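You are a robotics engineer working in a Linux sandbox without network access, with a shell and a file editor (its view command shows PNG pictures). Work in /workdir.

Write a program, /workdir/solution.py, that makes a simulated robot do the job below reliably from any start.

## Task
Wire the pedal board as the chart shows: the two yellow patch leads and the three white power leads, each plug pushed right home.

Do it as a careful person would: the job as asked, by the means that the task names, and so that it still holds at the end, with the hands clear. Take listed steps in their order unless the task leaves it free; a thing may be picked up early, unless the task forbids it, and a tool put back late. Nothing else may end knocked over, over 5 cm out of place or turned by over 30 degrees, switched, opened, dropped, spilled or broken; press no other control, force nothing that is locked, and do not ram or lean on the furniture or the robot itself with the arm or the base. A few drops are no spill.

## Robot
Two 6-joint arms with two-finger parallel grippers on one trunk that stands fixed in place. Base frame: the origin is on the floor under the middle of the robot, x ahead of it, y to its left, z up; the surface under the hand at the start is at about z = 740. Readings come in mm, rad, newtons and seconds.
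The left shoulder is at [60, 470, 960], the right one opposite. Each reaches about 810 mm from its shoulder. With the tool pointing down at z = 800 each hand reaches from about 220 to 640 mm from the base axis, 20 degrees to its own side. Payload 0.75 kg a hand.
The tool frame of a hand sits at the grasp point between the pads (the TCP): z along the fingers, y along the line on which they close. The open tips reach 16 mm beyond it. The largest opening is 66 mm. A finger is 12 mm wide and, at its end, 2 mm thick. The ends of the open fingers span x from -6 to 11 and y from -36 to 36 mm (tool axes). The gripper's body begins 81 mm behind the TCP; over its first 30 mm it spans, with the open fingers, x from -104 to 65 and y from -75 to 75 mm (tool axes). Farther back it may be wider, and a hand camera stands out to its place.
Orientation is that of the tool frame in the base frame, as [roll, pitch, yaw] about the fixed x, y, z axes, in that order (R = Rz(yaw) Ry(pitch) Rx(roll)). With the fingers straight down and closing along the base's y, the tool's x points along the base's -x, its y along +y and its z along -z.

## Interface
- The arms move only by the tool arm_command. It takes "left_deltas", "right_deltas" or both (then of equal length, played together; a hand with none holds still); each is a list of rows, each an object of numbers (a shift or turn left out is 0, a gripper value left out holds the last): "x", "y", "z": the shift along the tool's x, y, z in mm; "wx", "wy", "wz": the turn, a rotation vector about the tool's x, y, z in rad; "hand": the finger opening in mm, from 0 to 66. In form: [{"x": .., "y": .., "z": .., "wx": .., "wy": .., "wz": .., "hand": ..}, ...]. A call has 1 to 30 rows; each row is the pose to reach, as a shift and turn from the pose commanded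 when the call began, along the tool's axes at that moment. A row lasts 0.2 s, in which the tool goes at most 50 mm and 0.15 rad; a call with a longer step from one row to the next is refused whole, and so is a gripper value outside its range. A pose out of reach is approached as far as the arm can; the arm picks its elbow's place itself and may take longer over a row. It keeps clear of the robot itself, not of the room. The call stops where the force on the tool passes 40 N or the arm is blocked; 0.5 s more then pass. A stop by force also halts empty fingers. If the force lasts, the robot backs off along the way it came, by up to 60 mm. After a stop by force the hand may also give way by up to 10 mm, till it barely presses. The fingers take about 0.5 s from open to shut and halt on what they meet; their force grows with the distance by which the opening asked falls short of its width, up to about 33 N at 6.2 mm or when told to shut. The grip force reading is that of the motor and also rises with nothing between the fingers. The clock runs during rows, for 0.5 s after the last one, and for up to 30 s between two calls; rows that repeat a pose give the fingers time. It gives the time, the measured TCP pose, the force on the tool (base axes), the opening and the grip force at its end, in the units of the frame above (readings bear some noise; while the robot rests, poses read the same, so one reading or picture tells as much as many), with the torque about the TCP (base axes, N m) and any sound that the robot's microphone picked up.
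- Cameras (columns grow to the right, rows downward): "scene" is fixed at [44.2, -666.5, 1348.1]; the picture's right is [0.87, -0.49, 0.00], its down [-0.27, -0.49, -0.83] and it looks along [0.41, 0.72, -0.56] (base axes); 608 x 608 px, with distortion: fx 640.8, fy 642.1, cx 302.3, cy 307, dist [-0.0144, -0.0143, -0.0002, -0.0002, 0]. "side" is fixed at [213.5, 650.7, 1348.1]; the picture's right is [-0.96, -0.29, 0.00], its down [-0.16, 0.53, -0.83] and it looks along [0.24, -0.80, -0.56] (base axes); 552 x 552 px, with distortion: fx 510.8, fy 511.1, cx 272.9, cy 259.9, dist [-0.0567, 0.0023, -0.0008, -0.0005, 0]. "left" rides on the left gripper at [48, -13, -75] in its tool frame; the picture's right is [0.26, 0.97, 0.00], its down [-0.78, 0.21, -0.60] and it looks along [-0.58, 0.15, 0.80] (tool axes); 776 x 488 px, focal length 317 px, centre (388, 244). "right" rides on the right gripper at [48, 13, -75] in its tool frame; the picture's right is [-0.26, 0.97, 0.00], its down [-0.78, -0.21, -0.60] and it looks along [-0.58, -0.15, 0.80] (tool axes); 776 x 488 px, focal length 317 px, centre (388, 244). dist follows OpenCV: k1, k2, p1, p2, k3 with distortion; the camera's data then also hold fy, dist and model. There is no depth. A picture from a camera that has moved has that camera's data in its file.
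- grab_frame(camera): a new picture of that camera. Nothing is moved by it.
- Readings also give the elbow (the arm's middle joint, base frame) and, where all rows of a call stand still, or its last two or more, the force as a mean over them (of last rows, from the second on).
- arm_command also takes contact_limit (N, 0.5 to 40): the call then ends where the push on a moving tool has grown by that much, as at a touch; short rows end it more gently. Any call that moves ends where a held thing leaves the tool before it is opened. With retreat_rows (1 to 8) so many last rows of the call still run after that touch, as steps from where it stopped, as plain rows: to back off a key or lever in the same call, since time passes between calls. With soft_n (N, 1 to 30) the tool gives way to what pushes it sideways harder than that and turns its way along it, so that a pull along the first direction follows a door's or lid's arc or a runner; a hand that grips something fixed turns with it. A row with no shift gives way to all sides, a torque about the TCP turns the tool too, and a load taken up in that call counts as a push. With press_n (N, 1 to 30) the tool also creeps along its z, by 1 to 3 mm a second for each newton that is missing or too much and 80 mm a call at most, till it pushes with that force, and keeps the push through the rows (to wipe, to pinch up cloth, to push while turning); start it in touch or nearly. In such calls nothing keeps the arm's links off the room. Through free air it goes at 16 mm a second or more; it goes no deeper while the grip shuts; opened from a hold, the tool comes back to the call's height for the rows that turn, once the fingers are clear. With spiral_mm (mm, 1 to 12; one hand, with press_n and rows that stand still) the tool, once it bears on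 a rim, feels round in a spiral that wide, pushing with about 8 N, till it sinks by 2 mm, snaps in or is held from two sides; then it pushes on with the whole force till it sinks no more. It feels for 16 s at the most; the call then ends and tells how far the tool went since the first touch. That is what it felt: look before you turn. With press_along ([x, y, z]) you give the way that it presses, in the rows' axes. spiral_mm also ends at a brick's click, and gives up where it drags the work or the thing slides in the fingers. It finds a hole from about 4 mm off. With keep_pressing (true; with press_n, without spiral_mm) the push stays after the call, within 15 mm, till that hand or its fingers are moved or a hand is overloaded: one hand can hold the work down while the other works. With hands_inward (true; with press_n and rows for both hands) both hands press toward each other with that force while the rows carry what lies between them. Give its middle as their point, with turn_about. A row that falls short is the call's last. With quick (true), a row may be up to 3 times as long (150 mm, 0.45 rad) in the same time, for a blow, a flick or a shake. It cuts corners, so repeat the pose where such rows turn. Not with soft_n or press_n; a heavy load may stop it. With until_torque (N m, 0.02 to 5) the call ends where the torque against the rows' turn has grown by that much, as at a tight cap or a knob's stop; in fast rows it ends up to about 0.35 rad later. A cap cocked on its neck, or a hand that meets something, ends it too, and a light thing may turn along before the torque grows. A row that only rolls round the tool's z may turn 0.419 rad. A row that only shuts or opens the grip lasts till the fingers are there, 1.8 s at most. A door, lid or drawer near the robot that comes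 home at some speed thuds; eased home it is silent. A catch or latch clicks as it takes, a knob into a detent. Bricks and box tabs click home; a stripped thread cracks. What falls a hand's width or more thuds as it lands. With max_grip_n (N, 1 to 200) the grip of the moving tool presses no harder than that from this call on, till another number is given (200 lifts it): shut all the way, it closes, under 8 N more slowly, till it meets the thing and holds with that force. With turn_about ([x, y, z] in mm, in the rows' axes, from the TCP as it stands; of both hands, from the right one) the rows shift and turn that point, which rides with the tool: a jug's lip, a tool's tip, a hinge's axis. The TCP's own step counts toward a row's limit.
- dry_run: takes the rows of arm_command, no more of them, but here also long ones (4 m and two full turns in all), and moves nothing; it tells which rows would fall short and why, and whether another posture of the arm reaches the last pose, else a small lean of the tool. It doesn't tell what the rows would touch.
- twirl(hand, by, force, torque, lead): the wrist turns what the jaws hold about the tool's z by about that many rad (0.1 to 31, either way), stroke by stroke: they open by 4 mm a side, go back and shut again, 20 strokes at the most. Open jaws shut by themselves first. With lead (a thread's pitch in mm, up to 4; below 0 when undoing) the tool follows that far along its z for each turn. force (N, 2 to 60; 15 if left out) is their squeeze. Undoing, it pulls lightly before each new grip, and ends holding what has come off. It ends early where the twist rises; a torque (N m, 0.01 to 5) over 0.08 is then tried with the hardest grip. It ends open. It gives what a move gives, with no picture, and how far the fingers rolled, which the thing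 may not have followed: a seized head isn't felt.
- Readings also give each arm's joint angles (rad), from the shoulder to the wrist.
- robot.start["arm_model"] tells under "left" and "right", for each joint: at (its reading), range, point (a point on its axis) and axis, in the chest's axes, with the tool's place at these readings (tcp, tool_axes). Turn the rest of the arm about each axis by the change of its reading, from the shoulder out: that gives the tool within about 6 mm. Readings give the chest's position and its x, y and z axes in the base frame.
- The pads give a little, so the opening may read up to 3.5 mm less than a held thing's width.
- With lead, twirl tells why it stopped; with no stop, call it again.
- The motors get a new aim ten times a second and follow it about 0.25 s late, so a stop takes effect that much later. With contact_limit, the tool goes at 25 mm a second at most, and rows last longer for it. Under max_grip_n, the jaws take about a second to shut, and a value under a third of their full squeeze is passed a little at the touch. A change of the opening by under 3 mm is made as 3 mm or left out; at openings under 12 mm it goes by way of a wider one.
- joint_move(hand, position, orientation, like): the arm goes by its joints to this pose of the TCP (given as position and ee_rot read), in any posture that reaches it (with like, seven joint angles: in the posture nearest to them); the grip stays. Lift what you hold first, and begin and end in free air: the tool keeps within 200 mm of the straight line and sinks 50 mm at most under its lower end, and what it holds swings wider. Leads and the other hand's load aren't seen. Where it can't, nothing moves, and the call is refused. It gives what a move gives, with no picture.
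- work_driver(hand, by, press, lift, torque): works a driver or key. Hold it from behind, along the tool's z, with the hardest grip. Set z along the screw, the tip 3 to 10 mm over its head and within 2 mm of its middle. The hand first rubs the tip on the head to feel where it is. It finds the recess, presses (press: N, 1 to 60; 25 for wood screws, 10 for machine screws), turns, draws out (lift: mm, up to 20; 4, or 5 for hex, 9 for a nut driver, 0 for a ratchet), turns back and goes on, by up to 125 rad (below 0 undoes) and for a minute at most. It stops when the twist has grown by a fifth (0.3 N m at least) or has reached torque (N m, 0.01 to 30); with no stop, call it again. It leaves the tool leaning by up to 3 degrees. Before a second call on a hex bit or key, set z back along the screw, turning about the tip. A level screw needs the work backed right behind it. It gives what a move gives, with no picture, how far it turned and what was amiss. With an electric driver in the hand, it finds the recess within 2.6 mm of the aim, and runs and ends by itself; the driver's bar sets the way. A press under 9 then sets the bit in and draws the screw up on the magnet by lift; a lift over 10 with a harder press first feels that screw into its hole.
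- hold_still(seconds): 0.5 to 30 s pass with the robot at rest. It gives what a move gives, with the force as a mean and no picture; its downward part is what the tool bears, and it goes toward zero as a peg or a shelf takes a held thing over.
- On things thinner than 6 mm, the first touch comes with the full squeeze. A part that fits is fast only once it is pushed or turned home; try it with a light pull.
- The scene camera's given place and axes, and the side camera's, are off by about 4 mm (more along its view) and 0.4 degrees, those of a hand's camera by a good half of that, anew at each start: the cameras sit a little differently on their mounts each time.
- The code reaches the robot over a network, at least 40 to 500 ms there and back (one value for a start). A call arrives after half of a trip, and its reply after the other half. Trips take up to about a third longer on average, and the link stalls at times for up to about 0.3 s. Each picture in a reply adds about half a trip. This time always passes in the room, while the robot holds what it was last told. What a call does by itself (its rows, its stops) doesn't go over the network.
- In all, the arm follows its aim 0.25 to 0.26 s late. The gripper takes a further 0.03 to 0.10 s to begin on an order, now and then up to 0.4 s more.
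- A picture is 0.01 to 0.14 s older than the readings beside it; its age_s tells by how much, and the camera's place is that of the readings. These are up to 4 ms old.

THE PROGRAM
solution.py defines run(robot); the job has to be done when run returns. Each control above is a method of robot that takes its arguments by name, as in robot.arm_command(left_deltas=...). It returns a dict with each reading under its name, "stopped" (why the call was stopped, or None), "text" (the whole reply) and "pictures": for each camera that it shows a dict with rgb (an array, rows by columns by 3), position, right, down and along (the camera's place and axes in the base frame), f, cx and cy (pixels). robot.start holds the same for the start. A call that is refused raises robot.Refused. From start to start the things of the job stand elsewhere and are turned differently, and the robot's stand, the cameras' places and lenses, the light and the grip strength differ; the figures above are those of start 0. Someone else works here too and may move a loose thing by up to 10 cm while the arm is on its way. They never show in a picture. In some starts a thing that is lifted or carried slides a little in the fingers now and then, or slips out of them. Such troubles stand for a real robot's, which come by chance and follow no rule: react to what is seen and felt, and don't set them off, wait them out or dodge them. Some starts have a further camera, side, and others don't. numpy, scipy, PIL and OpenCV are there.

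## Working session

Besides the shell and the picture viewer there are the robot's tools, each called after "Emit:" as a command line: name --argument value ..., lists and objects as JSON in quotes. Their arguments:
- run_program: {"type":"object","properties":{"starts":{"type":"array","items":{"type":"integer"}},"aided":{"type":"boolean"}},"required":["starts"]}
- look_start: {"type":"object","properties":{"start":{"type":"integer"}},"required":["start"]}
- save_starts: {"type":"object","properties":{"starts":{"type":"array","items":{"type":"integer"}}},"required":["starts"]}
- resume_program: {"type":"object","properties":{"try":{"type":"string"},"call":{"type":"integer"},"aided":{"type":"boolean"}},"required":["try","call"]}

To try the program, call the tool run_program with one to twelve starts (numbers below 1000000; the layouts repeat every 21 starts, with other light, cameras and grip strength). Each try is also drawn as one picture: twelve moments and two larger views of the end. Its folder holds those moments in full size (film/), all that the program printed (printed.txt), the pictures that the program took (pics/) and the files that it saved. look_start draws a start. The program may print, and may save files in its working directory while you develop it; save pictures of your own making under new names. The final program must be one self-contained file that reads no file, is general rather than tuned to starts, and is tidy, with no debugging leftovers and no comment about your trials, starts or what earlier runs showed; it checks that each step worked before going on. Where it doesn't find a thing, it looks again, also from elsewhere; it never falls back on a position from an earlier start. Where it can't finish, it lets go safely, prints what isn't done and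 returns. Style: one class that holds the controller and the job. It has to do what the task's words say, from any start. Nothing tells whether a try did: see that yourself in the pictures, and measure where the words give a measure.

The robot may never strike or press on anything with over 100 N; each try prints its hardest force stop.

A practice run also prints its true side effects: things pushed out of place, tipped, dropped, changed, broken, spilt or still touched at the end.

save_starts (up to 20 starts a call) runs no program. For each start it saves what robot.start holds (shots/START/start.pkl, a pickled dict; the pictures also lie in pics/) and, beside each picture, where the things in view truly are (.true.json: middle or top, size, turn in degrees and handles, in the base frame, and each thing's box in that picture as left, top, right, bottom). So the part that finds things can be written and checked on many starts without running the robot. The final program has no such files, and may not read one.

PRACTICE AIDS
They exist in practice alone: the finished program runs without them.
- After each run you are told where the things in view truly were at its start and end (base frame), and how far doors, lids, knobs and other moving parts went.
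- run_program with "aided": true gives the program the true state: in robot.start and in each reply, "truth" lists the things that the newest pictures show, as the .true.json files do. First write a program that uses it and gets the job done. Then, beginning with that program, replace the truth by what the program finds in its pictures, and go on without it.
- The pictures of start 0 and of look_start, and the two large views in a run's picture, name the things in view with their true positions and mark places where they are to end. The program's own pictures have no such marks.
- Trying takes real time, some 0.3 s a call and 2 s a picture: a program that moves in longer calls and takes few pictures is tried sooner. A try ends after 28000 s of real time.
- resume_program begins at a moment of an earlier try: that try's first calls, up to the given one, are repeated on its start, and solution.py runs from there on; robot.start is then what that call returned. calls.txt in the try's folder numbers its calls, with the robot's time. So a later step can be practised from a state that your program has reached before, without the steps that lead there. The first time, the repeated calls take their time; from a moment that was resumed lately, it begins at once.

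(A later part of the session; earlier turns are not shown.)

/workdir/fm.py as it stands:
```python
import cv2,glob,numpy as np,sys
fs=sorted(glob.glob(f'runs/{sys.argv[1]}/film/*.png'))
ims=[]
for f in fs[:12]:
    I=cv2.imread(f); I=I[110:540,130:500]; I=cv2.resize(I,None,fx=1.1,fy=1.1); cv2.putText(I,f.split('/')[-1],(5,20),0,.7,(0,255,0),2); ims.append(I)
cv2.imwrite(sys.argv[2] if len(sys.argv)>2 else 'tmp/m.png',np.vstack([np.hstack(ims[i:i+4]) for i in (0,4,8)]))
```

Emit:
run_program --starts '[410,411,412,413,414,415,416,417,418,419,420,421]' --aided false

```text
start 410: the program ran to its end; ended at 881 s after 502 calls; force stops 0; side effects: none; picture: runs/035_start410/film.png
truly, at the start (base frame, mm): yellow patch lead middle [322.0, 215.0, 745.0]; yellow patch plug middle [429.0, 247.0, 747.0], turned 97.0 degrees; yellow patch plug middle [435.0, 212.0, 747.0], turned 98.0 degrees; yellow patch lead middle [259.0, -16.0, 744.0]; yellow patch plug middle [351.0, 52.0, 747.0], turned 115.0 degrees; yellow patch plug middle [370.0, 7.0, 747.0], turned 111.0 degrees; white power lead middle [349.0, 317.0, 742.0]; white power plug middle [458.0, 346.0, 745.0], turned 92.0 degrees; white power plug middle [460.0, 298.0, 745.0], turned 92.0 degrees; white power lead middle [291.0, 208.0, 743.0]; white power plug middle [396.0, 170.0, 746.0], turned 59.0 degrees; white power plug middle [370.0, 126.0, 745.0], turned 59.0 degrees; white power lead middle [293.0, -56.0, 742.0]; white power plug middle [406.0, -46.0, 745.0], turned 84.0 degrees; white power plug middle [400.0, -94.0, 745.0], turned 82.0 degrees; pedal board middle [580.0, 103.0, 782.0], turned -93.0 degrees
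truly, at the end (base frame, mm): yellow patch lead middle [437.0, 175.0, 759.0]; yellow patch plug middle [530.0, 261.0, 786.0], turned 87.0 degrees; yellow patch plug middle [520.0, 81.0, 786.0], turned 87.0 degrees; yellow patch lead middle [407.0, -16.0, 764.0]; yellow patch plug middle [516.0, 1.0, 786.0], turned 87.0 degrees; yellow patch plug middle [513.0, -49.0, 786.0], turned 87.0 degrees; white power lead middle [412.0, 259.0, 766.0]; white power plug middle [522.0, 301.0, 786.0], turned 87.0 degrees; white power plug middle [517.0, 211.0, 786.0], turned 87.0 degrees; white power lead middle [422.0, 112.0, 763.0]; white power plug middle [512.0, 131.0, 786.0], turned -93.0 degrees; white power plug middle [507.0, 42.0, 786.0], turned -93.0 degrees; white power lead middle [421.0, 48.0, 772.0]; white power plug middle [515.0, 171.0, 786.0], turned 87.0 degrees; white power plug middle [500.0, -88.0, 786.0], turned 87.0 degrees; white rewound pickup middle [490.0, -263.0, 749.0], turned -6.0 degrees
truly, parts that move: brown flat box left front ear turns from 90 (shut) to 0 (open) degrees: -0 at the start, -0 to -0 on the way, -0 at the end

start 411: the program ran to its end; ended at 671 s after 363 calls; force stops 0; side effects: none; picture: runs/035_start411/film.png
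truly, at the start (base frame, mm): yellow patch lead middle [288.0, 64.0, 743.0]; yellow patch plug middle [390.0, 113.0, 747.0], turned 103.0 degrees; yellow patch plug middle [401.0, 67.0, 747.0], turned 103.0 degrees; yellow patch lead middle [309.0, -95.0, 746.0]; yellow patch plug middle [417.0, -128.0, 747.0], turned 60.0 degrees; yellow patch plug middle [394.0, -171.0, 747.0], turned 60.0 degrees; white power lead middle [354.0, 197.0, 742.0]; white power plug middle [440.0, 271.0, 745.0], turned 118.0 degrees; white power plug middle [463.0, 228.0, 745.0], turned 118.0 degrees; white power lead middle [305.0, -79.0, 742.0]; white power plug middle [402.0, -21.0, 745.0], turned 111.0 degrees; white power plug middle [415.0, -62.0, 745.0], turned 104.0 degrees; white power lead middle [359.0, -248.0, 742.0]; white power plug middle [470.0, -228.0, 745.0], turned 88.0 degrees; white power plug middle [469.0, -276.0, 745.0], turned 88.0 degrees; red-tipped pole piece middle [330.0, 355.0, 754.0], turned -90.0 degrees
truly, at the end (base frame, mm): yellow patch lead middle [421.0, 53.0, 768.0]; yellow patch plug middle [518.0, 147.0, 786.0], turned 92.0 degrees; yellow patch plug middle [524.0, -32.0, 786.0], turned 91.0 degrees; yellow patch lead middle [419.0, -141.0, 766.0]; yellow patch plug middle [526.0, -112.0, 786.0], turned 92.0 degrees; yellow patch plug middle [528.0, -162.0, 786.0], turned 92.0 degrees; white power lead middle [401.0, 135.0, 764.0]; white power plug middle [506.0, 187.0, 786.0], turned 92.0 degrees; white power plug middle [509.0, 97.0, 786.0], turned 92.0 degrees; white power lead middle [407.0, -35.0, 762.0]; white power plug middle [512.0, 17.0, 786.0], turned 92.0 degrees; white power plug middle [515.0, -73.0, 786.0], turned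 92.0 degrees; white power lead middle [428.0, -74.0, 770.0]; white power plug middle [510.0, 57.0, 786.0], turned 92.0 degrees; white power plug middle [519.0, -203.0, 786.0], turned 92.0 degrees; red-tipped pole piece middle [330.0, 355.0, 754.0], turned -90.0 degrees
truly, parts that move: brown flat box left front ear turns from 90 (shut) to 0 (open) degrees: -0 at the start, -0 to -0 on the way, -0 at the end

start 412: the program ran to its end; ended at 747 s after 440 calls; force stops 0; side effects: none; picture: runs/035_start412/film.png
truly, at the start (base frame, mm): yellow patch lead middle [300.0, 238.0, 743.0]; yellow patch plug middle [413.0, 241.0, 747.0], turned 79.0 degrees; yellow patch plug middle [404.0, 194.0, 747.0], turned 79.0 degrees; yellow patch lead middle [353.0, 33.0, 743.0]; yellow patch plug middle [466.0, 19.0, 747.0], turned 70.0 degrees; yellow patch plug middle [449.0, -26.0, 747.0], turned 70.0 degrees; white power lead middle [341.0, 335.0, 742.0]; white power plug middle [442.0, 386.0, 745.0], turned 104.0 degrees; white power plug middle [454.0, 339.0, 745.0], turned 104.0 degrees; white power lead middle [350.0, 137.0, 742.0]; white power plug middle [462.0, 128.0, 745.0], turned 73.0 degrees; white power plug middle [448.0, 82.0, 745.0], turned 73.0 degrees; white power lead middle [338.0, -60.0, 742.0]; white power plug middle [450.0, -75.0, 745.0], turned 70.0 degrees; white power plug middle [434.0, -120.0, 745.0], turned 70.0 degrees; pedal board middle [596.0, 109.0, 782.0], turned -85.0 degrees
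truly, at the end (base frame, mm): yellow patch lead middle [433.0, 159.0, 768.0]; yellow patch plug middle [525.0, 258.0, 786.0], turned 95.0 degrees; yellow patch plug middle [541.0, 79.0, 786.0], turned 95.0 degrees; yellow patch lead middle [442.0, -35.0, 765.0]; yellow patch plug middle [548.0, 0.0, 786.0], turned 95.0 degrees; yellow patch plug middle [552.0, -50.0, 786.0], turned 95.0 degrees; white power lead middle [409.0, 240.0, 764.0]; white power plug middle [511.0, 297.0, 786.0], turned 95.0 degrees; white power plug middle [519.0, 208.0, 786.0], turned 95.0 degrees; white power lead middle [424.0, 75.0, 763.0]; white power plug middle [526.0, 128.0, 786.0], turned 95.0 degrees; white power plug middle [534.0, 39.0, 786.0], turned 95.0 degrees; white power lead middle [447.0, 30.0, 773.0]; white power plug middle [523.0, 168.0, 786.0], turned 96.0 degrees; white power plug middle [545.0, -91.0, 786.0], turned 95.0 degrees; brown flat box left front ear middle [410.0, -362.0, 741.0], turned to -0.0 degrees (shut 90.0, open 0.0)
truly, parts that move: brown flat box inner wall turns from 90 (shut) to 0 (open) degrees: -0 at the start, -0 to -0 on the way, -0 at the end; brown flat box left front ear turns from 90 (shut) to 0 (open) degrees: -0 at the start, -0 to -0 on the way, -0 at the end

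start 413: the program ran to its end; ended at 1064 s after 602 calls; force stops 0; side effects: none; picture: runs/035_start413/film.png
truly, at the start (base frame, mm): yellow patch lead middle [315.0, 273.0, 743.0]; yellow patch plug middle [421.0, 234.0, 747.0], turned 57.0 degrees; yellow patch plug middle [395.0, 193.0, 747.0], turned 57.0 degrees; yellow patch lead middle [332.0, 37.0, 743.0]; yellow patch plug middle [445.0, 34.0, 747.0], turned 76.0 degrees; yellow patch plug middle [434.0, -12.0, 747.0], turned 76.0 degrees; white power lead middle [304.0, 361.0, 742.0]; white power plug middle [417.0, 353.0, 745.0], turned 74.0 degrees; white power plug middle [404.0, 307.0, 745.0], turned 74.0 degrees; white power lead middle [368.0, 127.0, 742.0]; white power plug middle [480.0, 146.0, 745.0], turned 87.0 degrees; white power plug middle [477.0, 98.0, 745.0], turned 87.0 degrees; white power lead middle [368.0, -173.0, 742.0]; white power plug middle [457.0, -102.0, 745.0], turned 116.0 degrees; white power plug middle [478.0, -146.0, 745.0], turned 116.0 degrees; blue-tipped pole piece middle [416.0, 505.0, 754.0], turned -90.0 degrees
truly, at the end (base frame, mm): yellow patch lead middle [456.0, 212.0, 764.0]; yellow patch plug middle [558.0, 300.0, 786.0], turned 89.0 degrees; yellow patch plug middle [551.0, 120.0, 786.0], turned 89.0 degrees; yellow patch lead middle [443.0, 17.0, 765.0]; yellow patch plug middle [552.0, 40.0, 786.0], turned 89.0 degrees; yellow patch plug middle [551.0, -10.0, 786.0], turned 89.0 degrees; white power lead middle [440.0, 295.0, 764.0]; white power plug middle [549.0, 340.0, 786.0], turned 89.0 degrees; white power plug middle [547.0, 250.0, 786.0], turned 89.0 degrees; white power lead middle [524.0, 154.0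, 789.0]; white power plug middle [541.0, 189.0, 750.0], turned 3.0 degrees; white power plug middle [543.0, 80.0, 786.0], turned 90.0 degrees; white power lead middle [474.0, 83.0, 776.0]; white power plug middle [546.0, 210.0, 786.0], turned 89.0 degrees; white power plug middle [539.0, -49.0, 786.0], turned 87.0 degrees; brown flat box left front ear middle [410.0, -362.0, 741.0], turned to -0.0 degrees (shut 90.0, open 0.0)
truly, parts that move: brown flat box inner wall turns from 90 (shut) to 0 (open) degrees: -0 at the start, -0 to -0 on the way, -0 at the end; brown flat box left front ear turns from 90 (shut) to 0 (open) degrees: -0 at the start, -0 to -0 on the way, -0 at the end
Setback: the plug is out of reach
Setback: the plug is out of reach
Setback: the plug is out of reach
Setback: the plug is out of reach
Setback: the plug is out of reach
Setback: the plug is out of reach
Setback: the plug is out of reach
Setback: the plug is out of reach
Setback: the plug is out of reach
Setback: the plug is out of reach
Setback: the plug is out of reach
Setback: the plug is out of reach
Setback: the plug is out of reach
Setback: the plug is out of reach
Setback: the plug is out of reach
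Setback: the plug is not where it was
Setback: the plug is not where it was
Setback: the plug is out of reach
Setback: the plug is out of reach
Setback: the plug is out of reach
Setback: the plug is out of reach
Setback: the plug is out of reach
Setback: the plug is out of reach
Setback: the plug is out of reach
Setback: the plug is out of reach
Setback: the plug is out of reach
Setback: the plug is out of reach
Setback: the plug is out of reach
Setback: the plug is out of reach
Setback: the plug is out of reach
Setback: the plug is out of reach
Setback: the plug is out of reach
Setback: the plug is out of reach
Setback: the plug is out of reach
Setback: the plug is out of reach
Setback: the plug is out of reach
Setback: the plug is out of reach
Setback: the plug is out of reach
Setback: the plug is out of reach
Not done: the yellow plug of CHORUS IN is not known to be home.
Not done: the white plug of POWER 18 V is not known to be home.

start 414: the program ran to its end; ended at 741 s after 384 calls; force stops 0; side effects: none; picture: runs/035_start414/film.png
truly, at the start (base frame, mm): yellow patch lead middle [343.0, 67.0, 743.0]; yellow patch plug middle [453.0, 94.0, 747.0], turned 91.0 degrees; yellow patch plug middle [454.0, 46.0, 747.0], turned 91.0 degrees; yellow patch lead middle [346.0, -152.0, 743.0]; yellow patch plug middle [455.0, -122.0, 747.0], turned 93.0 degrees; yellow patch plug middle [457.0, -170.0, 747.0], turned 93.0 degrees; white power lead middle [282.0, 205.0, 742.0]; white power plug middle [391.0, 176.0, 745.0], turned 62.0 degrees; white power plug middle [369.0, 133.0, 745.0], turned 62.0 degrees; white power lead middle [363.0, -31.0, 742.0]; white power plug middle [476.0, -28.0, 745.0], turned 79.0 degrees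; white power plug middle [467.0, -75.0, 745.0], turned 79.0 degrees; white power lead middle [260.0, -244.0, 742.0]; white power plug middle [373.0, -240.0, 745.0], turned 80.0 degrees; white power plug middle [364.0, -287.0, 745.0], turned 80.0 degrees; white rewound pickup middle [490.0, -413.0, 749.0], turned -6.0 degrees
truly, at the end (base frame, mm): yellow patch lead middle [421.0, 14.0, 768.0]; yellow patch plug middle [521.0, 103.0, 786.0], turned 90.0 degrees; yellow patch plug middle [520.0, -76.0, 786.0], turned 89.0 degrees; yellow patch lead middle [411.0, -184.0, 769.0]; yellow patch plug middle [520.0, -157.0, 786.0], turned 90.0 degrees; yellow patch plug middle [520.0, -207.0, 786.0], turned 90.0 degrees; white power lead middle [404.0, 96.0, 764.0]; white power plug middle [511.0, 143.0, 786.0], turned 90.0 degrees; white power plug middle [511.0, 53.0, 786.0], turned 90.0 degrees; white power lead middle [404.0, -75.0, 762.0]; white power plug middle [510.0, -27.0, 786.0], turned 90.0 degrees; white power plug middle [510.0, -117.0, 786.0], turned 90.0 degrees; white power lead middle [423.0, -116.0, 771.0]; white power plug middle [510.0, 13.0, 786.0], turned 91.0 degrees; white power plug middle [509.0, -246.0, 787.0], turned 89.0 degrees; red-tipped pole piece middle [330.0, 355.0, 754.0], turned -90.0 degrees
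truly, parts that move: brown flat box left front ear turns from 90 (shut) to 0 (open) degrees: -0 at the start, -0 to -0 on the way, -0 at the end

start 415: the program ran to its end; ended at 636 s after 391 calls; force stops 0; side effects: none; picture: runs/035_start415/film.png
truly, at the start (base frame, mm): yellow patch lead middle [310.0, 237.0, 743.0]; yellow patch plug middle [423.0, 244.0, 747.0], turned 82.0 degrees; yellow patch plug middle [416.0, 197.0, 747.0], turned 82.0 degrees; yellow patch lead middle [326.0, 61.0, 743.0]; yellow patch plug middle [438.0, 62.0, 747.0], turned 80.0 degrees; yellow patch plug middle [430.0, 15.0, 747.0], turned 76.0 degrees; white power lead middle [365.0, 414.0, 742.0]; white power plug middle [478.0, 414.0, 745.0], turned 78.0 degrees; white power plug middle [468.0, 367.0, 745.0], turned 78.0 degrees; white power lead middle [367.0, 126.0, 742.0]; white power plug middle [478.0, 146.0, 745.0], turned 88.0 degrees; white power plug middle [476.0, 98.0, 745.0], turned 88.0 degrees; white power lead middle [308.0, -14.0, 742.0]; white power plug middle [418.0, -41.0, 745.0], turned 65.0 degrees; white power plug middle [397.0, -84.0, 745.0], turned 62.0 degrees; white rewound pickup middle [540.0, -263.0, 749.0], turned -6.0 degrees
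truly, at the end (base frame, mm): yellow patch lead middle [434.0, 234.0, 766.0]; yellow patch plug middle [539.0, 318.0, 786.0], turned 87.0 degrees; yellow patch plug middle [529.0, 138.0, 786.0], turned 86.0 degrees; yellow patch lead middle [415.0, 39.0, 765.0]; yellow patch plug middle [524.0, 58.0, 786.0], turned 87.0 degrees; yellow patch plug middle [521.0, 8.0, 786.0], turned 87.0 degrees; white power lead middle [421.0, 316.0, 764.0]; white power plug middle [531.0, 358.0, 786.0], turned 87.0 degrees; white power plug middle [526.0, 268.0, 786.0], turned 87.0 degrees; white power lead middle [412.0, 146.0, 764.0]; white power plug middle [521.0, 188.0, 786.0], turned 87.0 degrees; white power plug middle [516.0, 99.0, 786.0], turned 87.0 degrees; white power lead middle [429.0, 104.0, 772.0]; white power plug middle [523.0, 228.0, 786.0], turned 87.0 degrees; white power plug middle [509.0, -31.0, 786.0], turned 87.0 degrees; brown flat box left front ear middle [410.0, -362.0, 741.0], turned to -0.0 degrees (shut 90.0, open 0.0)
truly, parts that move: brown flat box left front ear turns from 90 (shut) to 0 (open) degrees: -0 at the start, -0 to -0 on the way, -0 at the end; brown flat box inner wall turns from 90 (shut) to 0 (open) degrees: -0 at the start, -0 to -0 on the way, -0 at the end

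start 416: the program ran to its end; ended at 994 s after 506 calls; force stops 0; side effects: none; picture: runs/035_start416/film.png
truly, at the start (base frame, mm): yellow patch lead middle [286.0, 134.0, 743.0]; yellow patch plug middle [398.0, 121.0, 747.0], turned 71.0 degrees; yellow patch plug middle [383.0, 76.0, 747.0], turned 71.0 degrees; yellow patch lead middle [283.0, -79.0, 746.0]; yellow patch plug middle [392.0, -124.0, 747.0], turned 57.0 degrees; yellow patch plug middle [354.0, -162.0, 747.0], turned 57.0 degrees; white power lead middle [338.0, 262.0, 742.0]; white power plug middle [451.0, 266.0, 745.0], turned 80.0 degrees; white power plug middle [442.0, 219.0, 745.0], turned 80.0 degrees; white power lead middle [352.0, -83.0, 743.0]; white power plug middle [454.0, -46.0, 745.0], turned 92.0 degrees; white power plug middle [469.0, -94.0, 745.0], turned 96.0 degrees; white power lead middle [365.0, -150.0, 743.0]; white power plug middle [476.0, -171.0, 745.0], turned 67.0 degrees; white power plug middle [457.0, -215.0, 745.0], turned 67.0 degrees; pedal board middle [582.0, -14.0, 782.0], turned -93.0 degrees
truly, at the end (base frame, mm): yellow patch lead middle [427.0, 58.0, 764.0]; yellow patch plug middle [530.0, 144.0, 786.0], turned 88.0 degrees; yellow patch plug middle [522.0, -36.0, 786.0], turned 87.0 degrees; yellow patch lead middle [409.0, -133.0, 770.0]; yellow patch plug middle [518.0, -116.0, 786.0], turned 87.0 degrees; yellow patch plug middle [516.0, -166.0, 786.0], turned 87.0 degrees; white power lead middle [412.0, 140.0, 764.0]; white power plug middle [522.0, 184.0, 786.0], turned 88.0 degrees; white power plug middle [518.0, 94.0, 786.0], turned 87.0 degrees; white power lead middle [416.0, -25.0, 759.0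]; white power plug middle [514.0, 14.0, 786.0], turned 88.0 degrees; white power plug middle [510.0, -76.0, 786.0], turned 87.0 degrees; white power lead middle [426.0, -71.0, 768.0]; white power plug middle [516.0, 54.0, 786.0], turned 88.0 degrees; white power plug middle [504.0, -205.0, 786.0], turned 87.0 degrees; red-tipped pole piece middle [330.0, 355.0, 754.0], turned -90.0 degrees
truly, parts that move: brown flat box left front ear turns from 90 (shut) to 0 (open) degrees: -0 at the start, -0 to -0 on the way, -0 at the end

start 417: the program ran to its end; ended at 768 s after 400 calls; force stops 0; side effects: none; picture: runs/035_start417/film.png
truly, at the start (base frame, mm): yellow patch lead middle [345.0, 250.0, 743.0]; yellow patch plug middle [461.0, 251.0, 747.0], turned 66.0 degrees; yellow patch plug middle [441.0, 208.0, 747.0], turned 66.0 degrees; yellow patch lead middle [282.0, 87.0, 744.0]; yellow patch plug middle [392.0, 113.0, 747.0], turned 91.0 degrees; yellow patch plug middle [393.0, 66.0, 747.0], turned 91.0 degrees; white power lead middle [270.0, 289.0, 742.0]; white power plug middle [383.0, 281.0, 745.0], turned 74.0 degrees; white power plug middle [369.0, 235.0, 745.0], turned 74.0 degrees; white power lead middle [354.0, 112.0, 742.0]; white power plug middle [465.0, 134.0, 745.0], turned 89.0 degrees; white power plug middle [464.0, 86.0, 745.0], turned 89.0 degrees; white power lead middle [366.0, -19.0, 742.0]; white power plug middle [478.0, -36.0, 745.0], turned 69.0 degrees; white power plug middle [460.0, -81.0, 745.0], turned 69.0 degrees; blue-tipped pole piece middle [416.0, 505.0, 754.0], turned -90.0 degrees
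truly, at the end (base frame, mm): yellow patch lead middle [446.0, 185.0, 769.0]; yellow patch plug middle [529.0, 298.0, 786.0], turned 98.0 degrees; yellow patch plug middle [554.0, 120.0, 786.0], turned 97.0 degrees; yellow patch lead middle [462.0, 3.0, 765.0]; yellow patch plug middle [565.0, 41.0, 786.0], turned 98.0 degrees; yellow patch plug middle [572.0, -9.0, 786.0], turned 98.0 degrees; white power lead middle [414.0, 273.0, 765.0]; white power plug middle [514.0, 336.0, 786.0], turned 98.0 degrees; white power plug middle [526.0, 247.0, 786.0], turned 98.0 degrees; white power lead middle [438.0, 105.0, 762.0]; white power plug middle [537.0, 168.0, 786.0], turned 98.0 degrees; white power plug middle [549.0, 79.0, 786.0], turned 98.0 degrees; white power lead middle [464.0, 66.0, 771.0]; white power plug middle [531.0, 208.0, 786.0], turned 98.0 degrees; white power plug middle [567.0, -50.0, 786.0], turned 97.0 degrees; brown flat box left front ear middle [410.0, -362.0, 741.0], turned to -0.0 degrees (shut 90.0, open 0.0)
truly, parts that move: brown flat box inner wall turns from 90 (shut) to 0 (open) degrees: -0 at the start, -0 to -0 on the way, -0 at the end; brown flat box left front ear turns from 90 (shut) to 0 (open) degrees: -0 at the start, -0 to -0 on the way, -0 at the end

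start 418: the program ran to its end; ended at 651 s after 399 calls; force stops 0; side effects: none; picture: runs/035_start418/film.png
truly, at the start (base frame, mm): yellow patch lead middle [309.0, 155.0, 743.0]; yellow patch plug middle [422.0, 146.0, 747.0], turned 73.0 degrees; yellow patch plug middle [408.0, 100.0, 747.0], turned 73.0 degrees; yellow patch lead middle [353.0, -100.0, 743.0]; yellow patch plug middle [455.0, -50.0, 747.0], turned 104.0 degrees; yellow patch plug middle [466.0, -96.0, 747.0], turned 104.0 degrees; white power lead middle [323.0, 251.0, 742.0]; white power plug middle [435.0, 270.0, 745.0], turned 87.0 degrees; white power plug middle [432.0, 222.0, 745.0], turned 87.0 degrees; white power lead middle [371.0, 50.0, 742.0]; white power plug middle [483.0, 62.0, 745.0], turned 84.0 degrees; white power plug middle [478.0, 14.0, 745.0], turned 84.0 degrees; white power lead middle [330.0, -188.0, 742.0]; white power plug middle [436.0, -147.0, 745.0], turned 99.0 degrees; white power plug middle [443.0, -195.0, 745.0], turned 99.0 degrees; pedal board middle [580.0, 63.0, 782.0], turned -90.0 degrees
truly, at the end (base frame, mm): yellow patch lead middle [422.0, 128.0, 766.0]; yellow patch plug middle [521.0, 217.0, 786.0], turned 91.0 degrees; yellow patch plug middle [522.0, 37.0, 786.0], turned 90.0 degrees; yellow patch lead middle [415.0, -67.0, 765.0]; yellow patch plug middle [522.0, -43.0, 786.0], turned 90.0 degrees; yellow patch plug middle [523.0, -93.0, 786.0], turned 90.0 degrees; white power lead middle [404.0, 209.0, 764.0]; white power plug middle [511.0, 257.0, 786.0], turned 90.0 degrees; white power plug middle [511.0, 167.0, 786.0], turned 90.0 degrees; white power lead middle [405.0, 43.0, 763.0];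 white power plug middle [511.0, 87.0, 786.0], turned 90.0 degrees; white power plug middle [512.0, -3.0, 786.0], turned 90.0 degrees; white power lead middle [424.0, -3.0, 772.0]; white power plug middle [511.0, 127.0, 786.0], turned 90.0 degrees; white power plug middle [512.0, -132.0, 785.0], turned 90.0 degrees; red-tipped pole piece middle [380.0, 405.0, 754.0], turned -90.0 degrees
truly, parts that move: brown flat box left front ear turns from 90 (shut) to 0 (open) degrees: -0 at the start, -0 to -0 on the way, -0 at the end

start 419: the program ran to its end; ended at 875 s after 434 calls; force stops 0; side effects: none; picture: runs/035_start419/film.png
truly, at the start (base frame, mm): yellow patch lead middle [312.0, 9.0, 743.0]; yellow patch plug middle [399.0, 80.0, 747.0], turned 118.0 degrees; yellow patch plug middle [422.0, 38.0, 747.0], turned 118.0 degrees; yellow patch lead middle [264.0, -154.0, 743.0]; yellow patch plug middle [370.0, -115.0, 747.0], turned 98.0 degrees; yellow patch plug middle [377.0, -163.0, 747.0], turned 98.0 degrees; white power lead middle [287.0, 205.0, 742.0]; white power plug middle [400.0, 199.0, 745.0], turned 75.0 degrees; white power plug middle [388.0, 153.0, 745.0], turned 75.0 degrees; white power lead middle [279.0, -69.0, 742.0]; white power plug middle [381.0, -20.0, 745.0], turned 104.0 degrees; white power plug middle [392.0, -66.0, 745.0], turned 104.0 degrees; white power lead middle [332.0, -220.0, 742.0]; white power plug middle [444.0, -203.0, 745.0], turned 87.0 degrees; white power plug middle [441.0, -251.0, 745.0], turned 87.0 degrees; pedal board middle [560.0, -36.0, 782.0], turned -89.0 degrees
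truly, at the end (base frame, mm): yellow patch lead middle [401.0, 25.0, 769.0]; yellow patch plug middle [500.0, 118.0, 786.0], turned 92.0 degrees; yellow patch plug middle [504.0, -62.0, 786.0], turned 91.0 degrees; yellow patch lead middle [398.0, -170.0, 765.0]; yellow patch plug middle [506.0, -142.0, 786.0], turned 91.0 degrees; yellow patch plug middle [507.0, -192.0, 786.0], turned 91.0 degrees; white power lead middle [382.0, 109.0, 765.0]; white power plug middle [489.0, 158.0, 786.0], turned 91.0 degrees; white power plug middle [491.0, 68.0, 786.0], turned 91.0 degrees; white power lead middle [387.0, -54.0, 763.0]; white power plug middle [493.0, -12.0, 786.0], turned 91.0 degrees; white power plug middle [495.0, -102.0, 786.0], turned 91.0 degrees; white power lead middle [407.0, -103.0, 773.0]; white power plug middle [491.0, 28.0, 785.0], turned 92.0 degrees; white power plug middle [498.0, -232.0, 786.0], turned 91.0 degrees; red-tipped pole piece middle [330.0, 355.0, 754.0], turned -90.0 degrees
truly, parts that move: brown flat box left front ear turns from 90 (shut) to 0 (open) degrees: -0 at the start, -0 to -0 on the way, -0 at the end

start 420: the program ran to its end; ended at 809 s after 399 calls; force stops 0; side effects: none; picture: runs/035_start420/film.png
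truly, at the start (base frame, mm): yellow patch lead middle [341.0, 82.0, 743.0]; yellow patch plug middle [450.0, 112.0, 747.0], turned 93.0 degrees; yellow patch plug middle [453.0, 64.0, 747.0], turned 93.0 degrees; yellow patch lead middle [357.0, -93.0, 743.0]; yellow patch plug middle [469.0, -107.0, 747.0], turned 70.0 degrees; yellow patch plug middle [453.0, -152.0, 747.0], turned 70.0 degrees; white power lead middle [346.0, 177.0, 742.0]; white power plug middle [456.0, 205.0, 745.0], turned 92.0 degrees; white power plug middle [457.0, 157.0, 745.0], turned 92.0 degrees; white power lead middle [342.0, 14.0, 742.0]; white power plug middle [455.0, 22.0, 745.0], turned 82.0 degrees; white power plug middle [448.0, -25.0, 745.0], turned 82.0 degrees; white power lead middle [311.0, -277.0, 742.0]; white power plug middle [418.0, -241.0, 745.0], turned 96.0 degrees; white power plug middle [423.0, -289.0, 745.0], turned 96.0 degrees; red-tipped pole piece middle [380.0, 355.0, 754.0], turned -90.0 degrees
truly, at the end (base frame, mm): yellow patch lead middle [425.0, 34.0, 768.0]; yellow patch plug middle [527.0, 123.0, 786.0], turned 89.0 degrees; yellow patch plug middle [524.0, -57.0, 786.0], turned 89.0 degrees; yellow patch lead middle [415.0, -161.0, 765.0]; yellow patch plug middle [523.0, -137.0, 786.0], turned 89.0 degrees; yellow patch plug middle [522.0, -187.0, 786.0], turned 89.0 degrees; white power lead middle [409.0, 116.0, 764.0]; white power plug middle [517.0, 163.0, 786.0], turned 90.0 degrees; white power plug middle [516.0, 73.0, 786.0], turned 89.0 degrees; white power lead middle [407.0, -54.0, 763.0]; white power plug middle [515.0, -7.0, 786.0], turned 89.0 degrees; white power plug middle [513.0, -97.0, 786.0], turned 89.0 degrees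; white power lead middle [426.0, -95.0, 773.0]; white power plug middle [515.0, 33.0, 786.0], turned 89.0 degrees; white power plug middle [512.0, -227.0, 786.0], turned 89.0 degrees; red-tipped pole piece middle [380.0, 355.0, 754.0], turned -90.0 degrees
truly, parts that move: brown flat box left front ear turns from 90 (shut) to 0 (open) degrees: -0 at the start, -0 to -0 on the way, -0 at the end

start 421: the program ran to its end; ended at 605 s after 366 calls; force stops 1, the hardest at 40 N; side effects: none; picture: runs/035_start421/film.png
truly, at the start (base frame, mm): yellow patch lead middle [315.0, 103.0, 743.0]; yellow patch plug middle [426.0, 83.0, 747.0], turned 68.0 degrees; yellow patch plug middle [408.0, 39.0, 747.0], turned 68.0 degrees; yellow patch lead middle [301.0, -115.0, 743.0]; yellow patch plug middle [412.0, -98.0, 747.0], turned 87.0 degrees; yellow patch plug middle [410.0, -146.0, 747.0], turned 87.0 degrees; white power lead middle [271.0, 186.0, 742.0]; white power plug middle [384.0, 185.0, 745.0], turned 77.0 degrees; white power plug middle [373.0, 138.0, 745.0], turned 77.0 degrees; white power lead middle [315.0, -39.0, 742.0]; white power plug middle [425.0, -11.0, 745.0], turned 92.0 degrees; white power plug middle [426.0, -59.0, 745.0], turned 92.0 degrees; white power lead middle [313.0, -239.0, 742.0]; white power plug middle [426.0, -237.0, 745.0], turned 79.0 degrees; white power plug middle [416.0, -284.0, 745.0], turned 79.0 degrees; pedal board middle [559.0, -19.0, 782.0], turned -85.0 degrees
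truly, at the end (base frame, mm): yellow patch lead middle [395.0, 32.0, 769.0]; yellow patch plug middle [487.0, 130.0, 786.0], turned 95.0 degrees; yellow patch plug middle [502.0, -49.0, 786.0], turned 95.0 degrees; yellow patch lead middle [404.0, -163.0, 765.0]; yellow patch plug middle [509.0, -129.0, 786.0], turned 95.0 degrees; yellow patch plug middle [514.0, -179.0, 786.0], turned 95.0 degrees; white power lead middle [371.0, 112.0, 765.0]; white power plug middle [473.0, 169.0, 786.0], turned 95.0 degrees; white power plug middle [481.0, 79.0, 786.0], turned 95.0 degrees; white power lead middle [386.0, -58.0, 763.0]; white power plug middle [488.0, 0.0, 786.0], turned 95.0 degrees; white power plug middle [496.0, -90.0, 786.0], turned 95.0 degrees; white power lead middle [408.0, -96.0, 773.0]; white power plug middle [484.0, 40.0, 786.0], turned 95.0 degrees; white power plug middle [507.0, -219.0, 786.0], turned 94.0 degrees; red-tipped pole piece middle [330.0, 355.0, 754.0], turned -90.0 degrees
truly, parts that move: brown flat box left front ear turns from 90 (shut) to 0 (open) degrees: -0 at the start, -0 to -0 on the way, -0 at the end
Setback: stopped in row 3 (left hand): the force on the tool passed its limit at 40 N (the readings are from after the stop); the commanded pose is now the measured one
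```

```bash
cd /workdir; python3 fm.py 035_start413 tmp/a.png; cat pm.py; ls runs/035_start413/pics/*.png | xargs -n1 basename | sort -n | tr '\n' ' ' | sed 's/.png//g' | cut -c1-2500
```

```text
import cv2,glob,sys,numpy as np,os
d,a,b=sys.argv[1],int(sys.argv[2]),int(sys.argv[3]); st=int(sys.argv[4]) if len(sys.argv)>4 else 1
fs=sorted([f for f in glob.glob(f'runs/{d}/pics/*.png') if ('left' in f or 'right' in f)],key=lambda f:int(os.path.basename(f).split('_')[0]))
fs=[f for f in fs if a<=int(os.path.basename(f).split('_')[0])<=b][::st][:20]
ims=[]
for f in fs:
    I=cv2.imread(f)[::-1,::-1]; I=np.ascontiguousarray(cv2.resize(I,None,fx=.55,fy=.55,interpolation=cv2.INTER_AREA)); cv2.putText(I,os.path.basename(f),(5,20),0,.7,(0,255,0),2); ims.append(I)
while len(ims)%4: ims.append(0*ims[0])
cv2.imwrite('tmp/m.png',np.vstack([np.hstack(ims[i:i+4]) for i in range(0,len(ims),4)]))
000_left 000_right 000_scene 000_side 003_left 004_right 008_left 012_left 015_left 019_right 023_left 026_left 028_left 041_left 043_left 046_left 048_left 051_left 063_left 066_left 069_left 071_left 074_left 081_left 083_left 108_right 111_right 114_left 117_left 123_left 126_left 150_left 152_left 155_left 157_left 159_left 166_left 168_left 185_left 192_left 198_left 209_left 211_left 213_left 216_left 218_left 220_left 222_left 226_left 234_left 240_left 250_left 252_left 254_left 259_left 265_left 274_left 277_left 279_left 284_left 290_left 296_left 306_left 308_left 310_left 313_left 320_left 322_left 343_left 345_left 347_left 350_left 352_left 354_left 356_left 362_left 365_left 379_left 381_left 384_left 386_left 392_left 394_left 411_left 413_left 415_left 417_left 419_left 421_left 424_left 426_left 428_left 430_left 432_left 434_left 437_right 440_right 442_right 448_right 450_right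 463_right 467_left 469_left 471_left 474_right 477_left 479_left 486_left 488_left 501_left 503_left 505_left 507_left 509_left 511_left 513_left 516_left 518_left 520_left 522_left 524_left 526_left 528_left 530_left 532_left 534_left 537_left 539_left 549_left 551_left 553_left 555_left 557_left 559_left 562_left 574_left 576_left 578_left 580_left 582_left 591_left 593_left 607_left 609_left 611_left 613_left 615_left 617_left 619_left 622_left 624_left 626_left 628_left 630_left 632_left 634_left 636_left 638_left 640_left 642_left 644_left 646_left 649_left 651_left 653_left 
```

View /workdir/tmp/a.png

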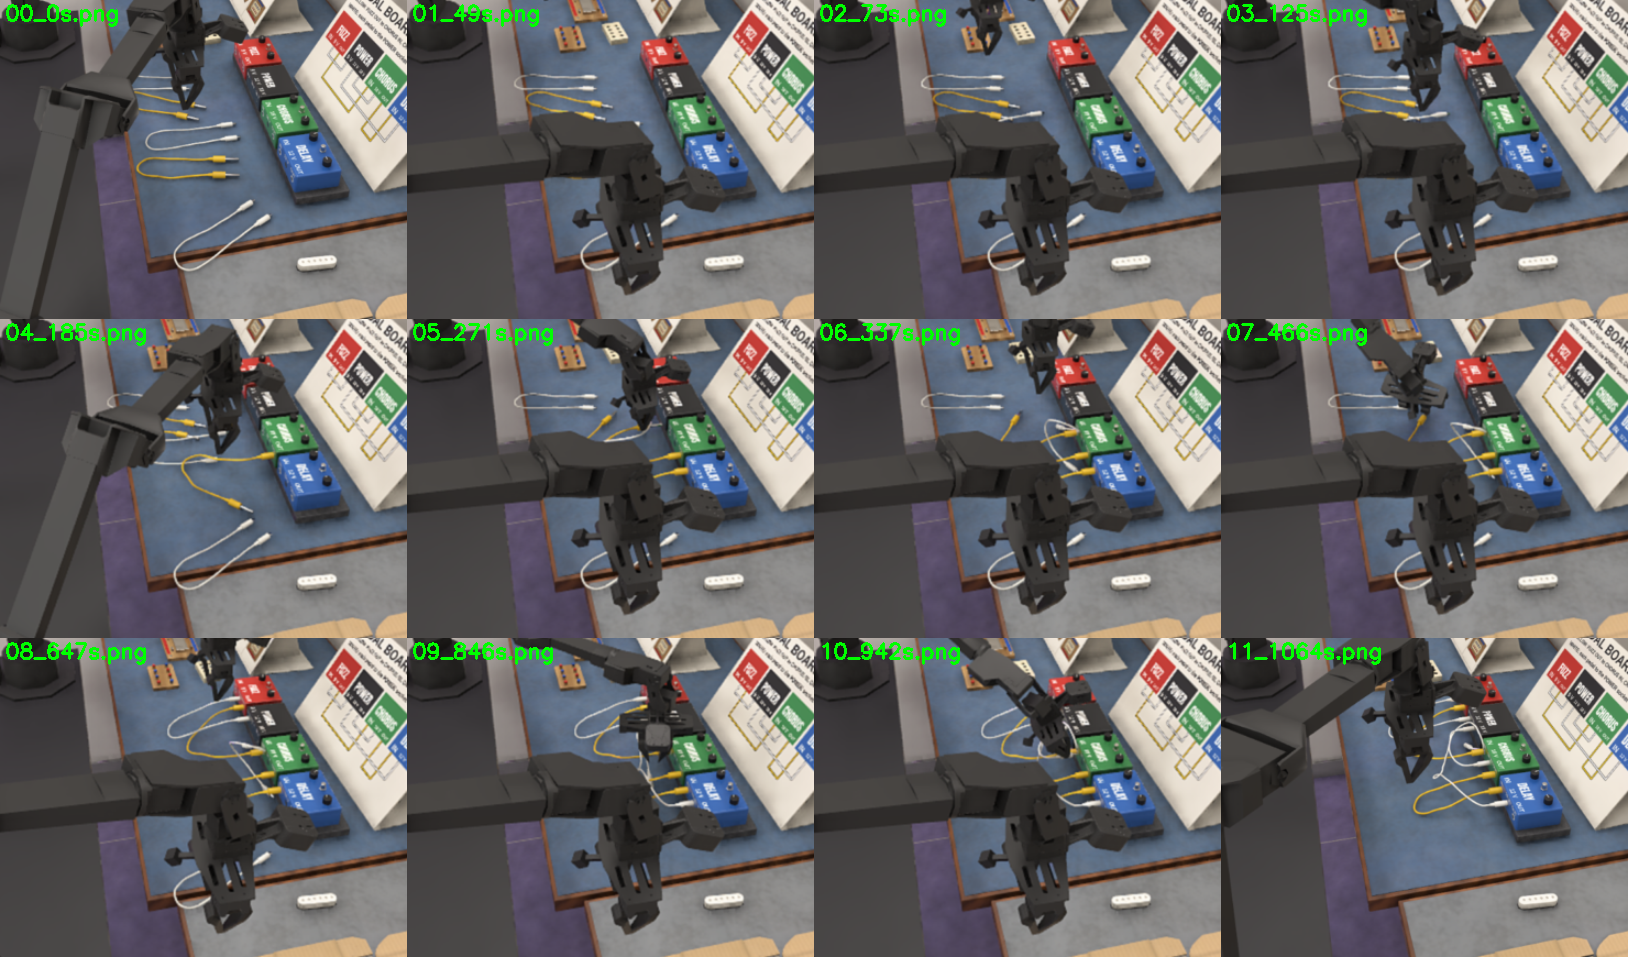

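```bash
cd /workdir; python3 pm.py 035_start413 8 200; cp tmp/m.png tmp/m1.png; python3 pm.py 035_start413 150 280
```

```text
(no output)
```

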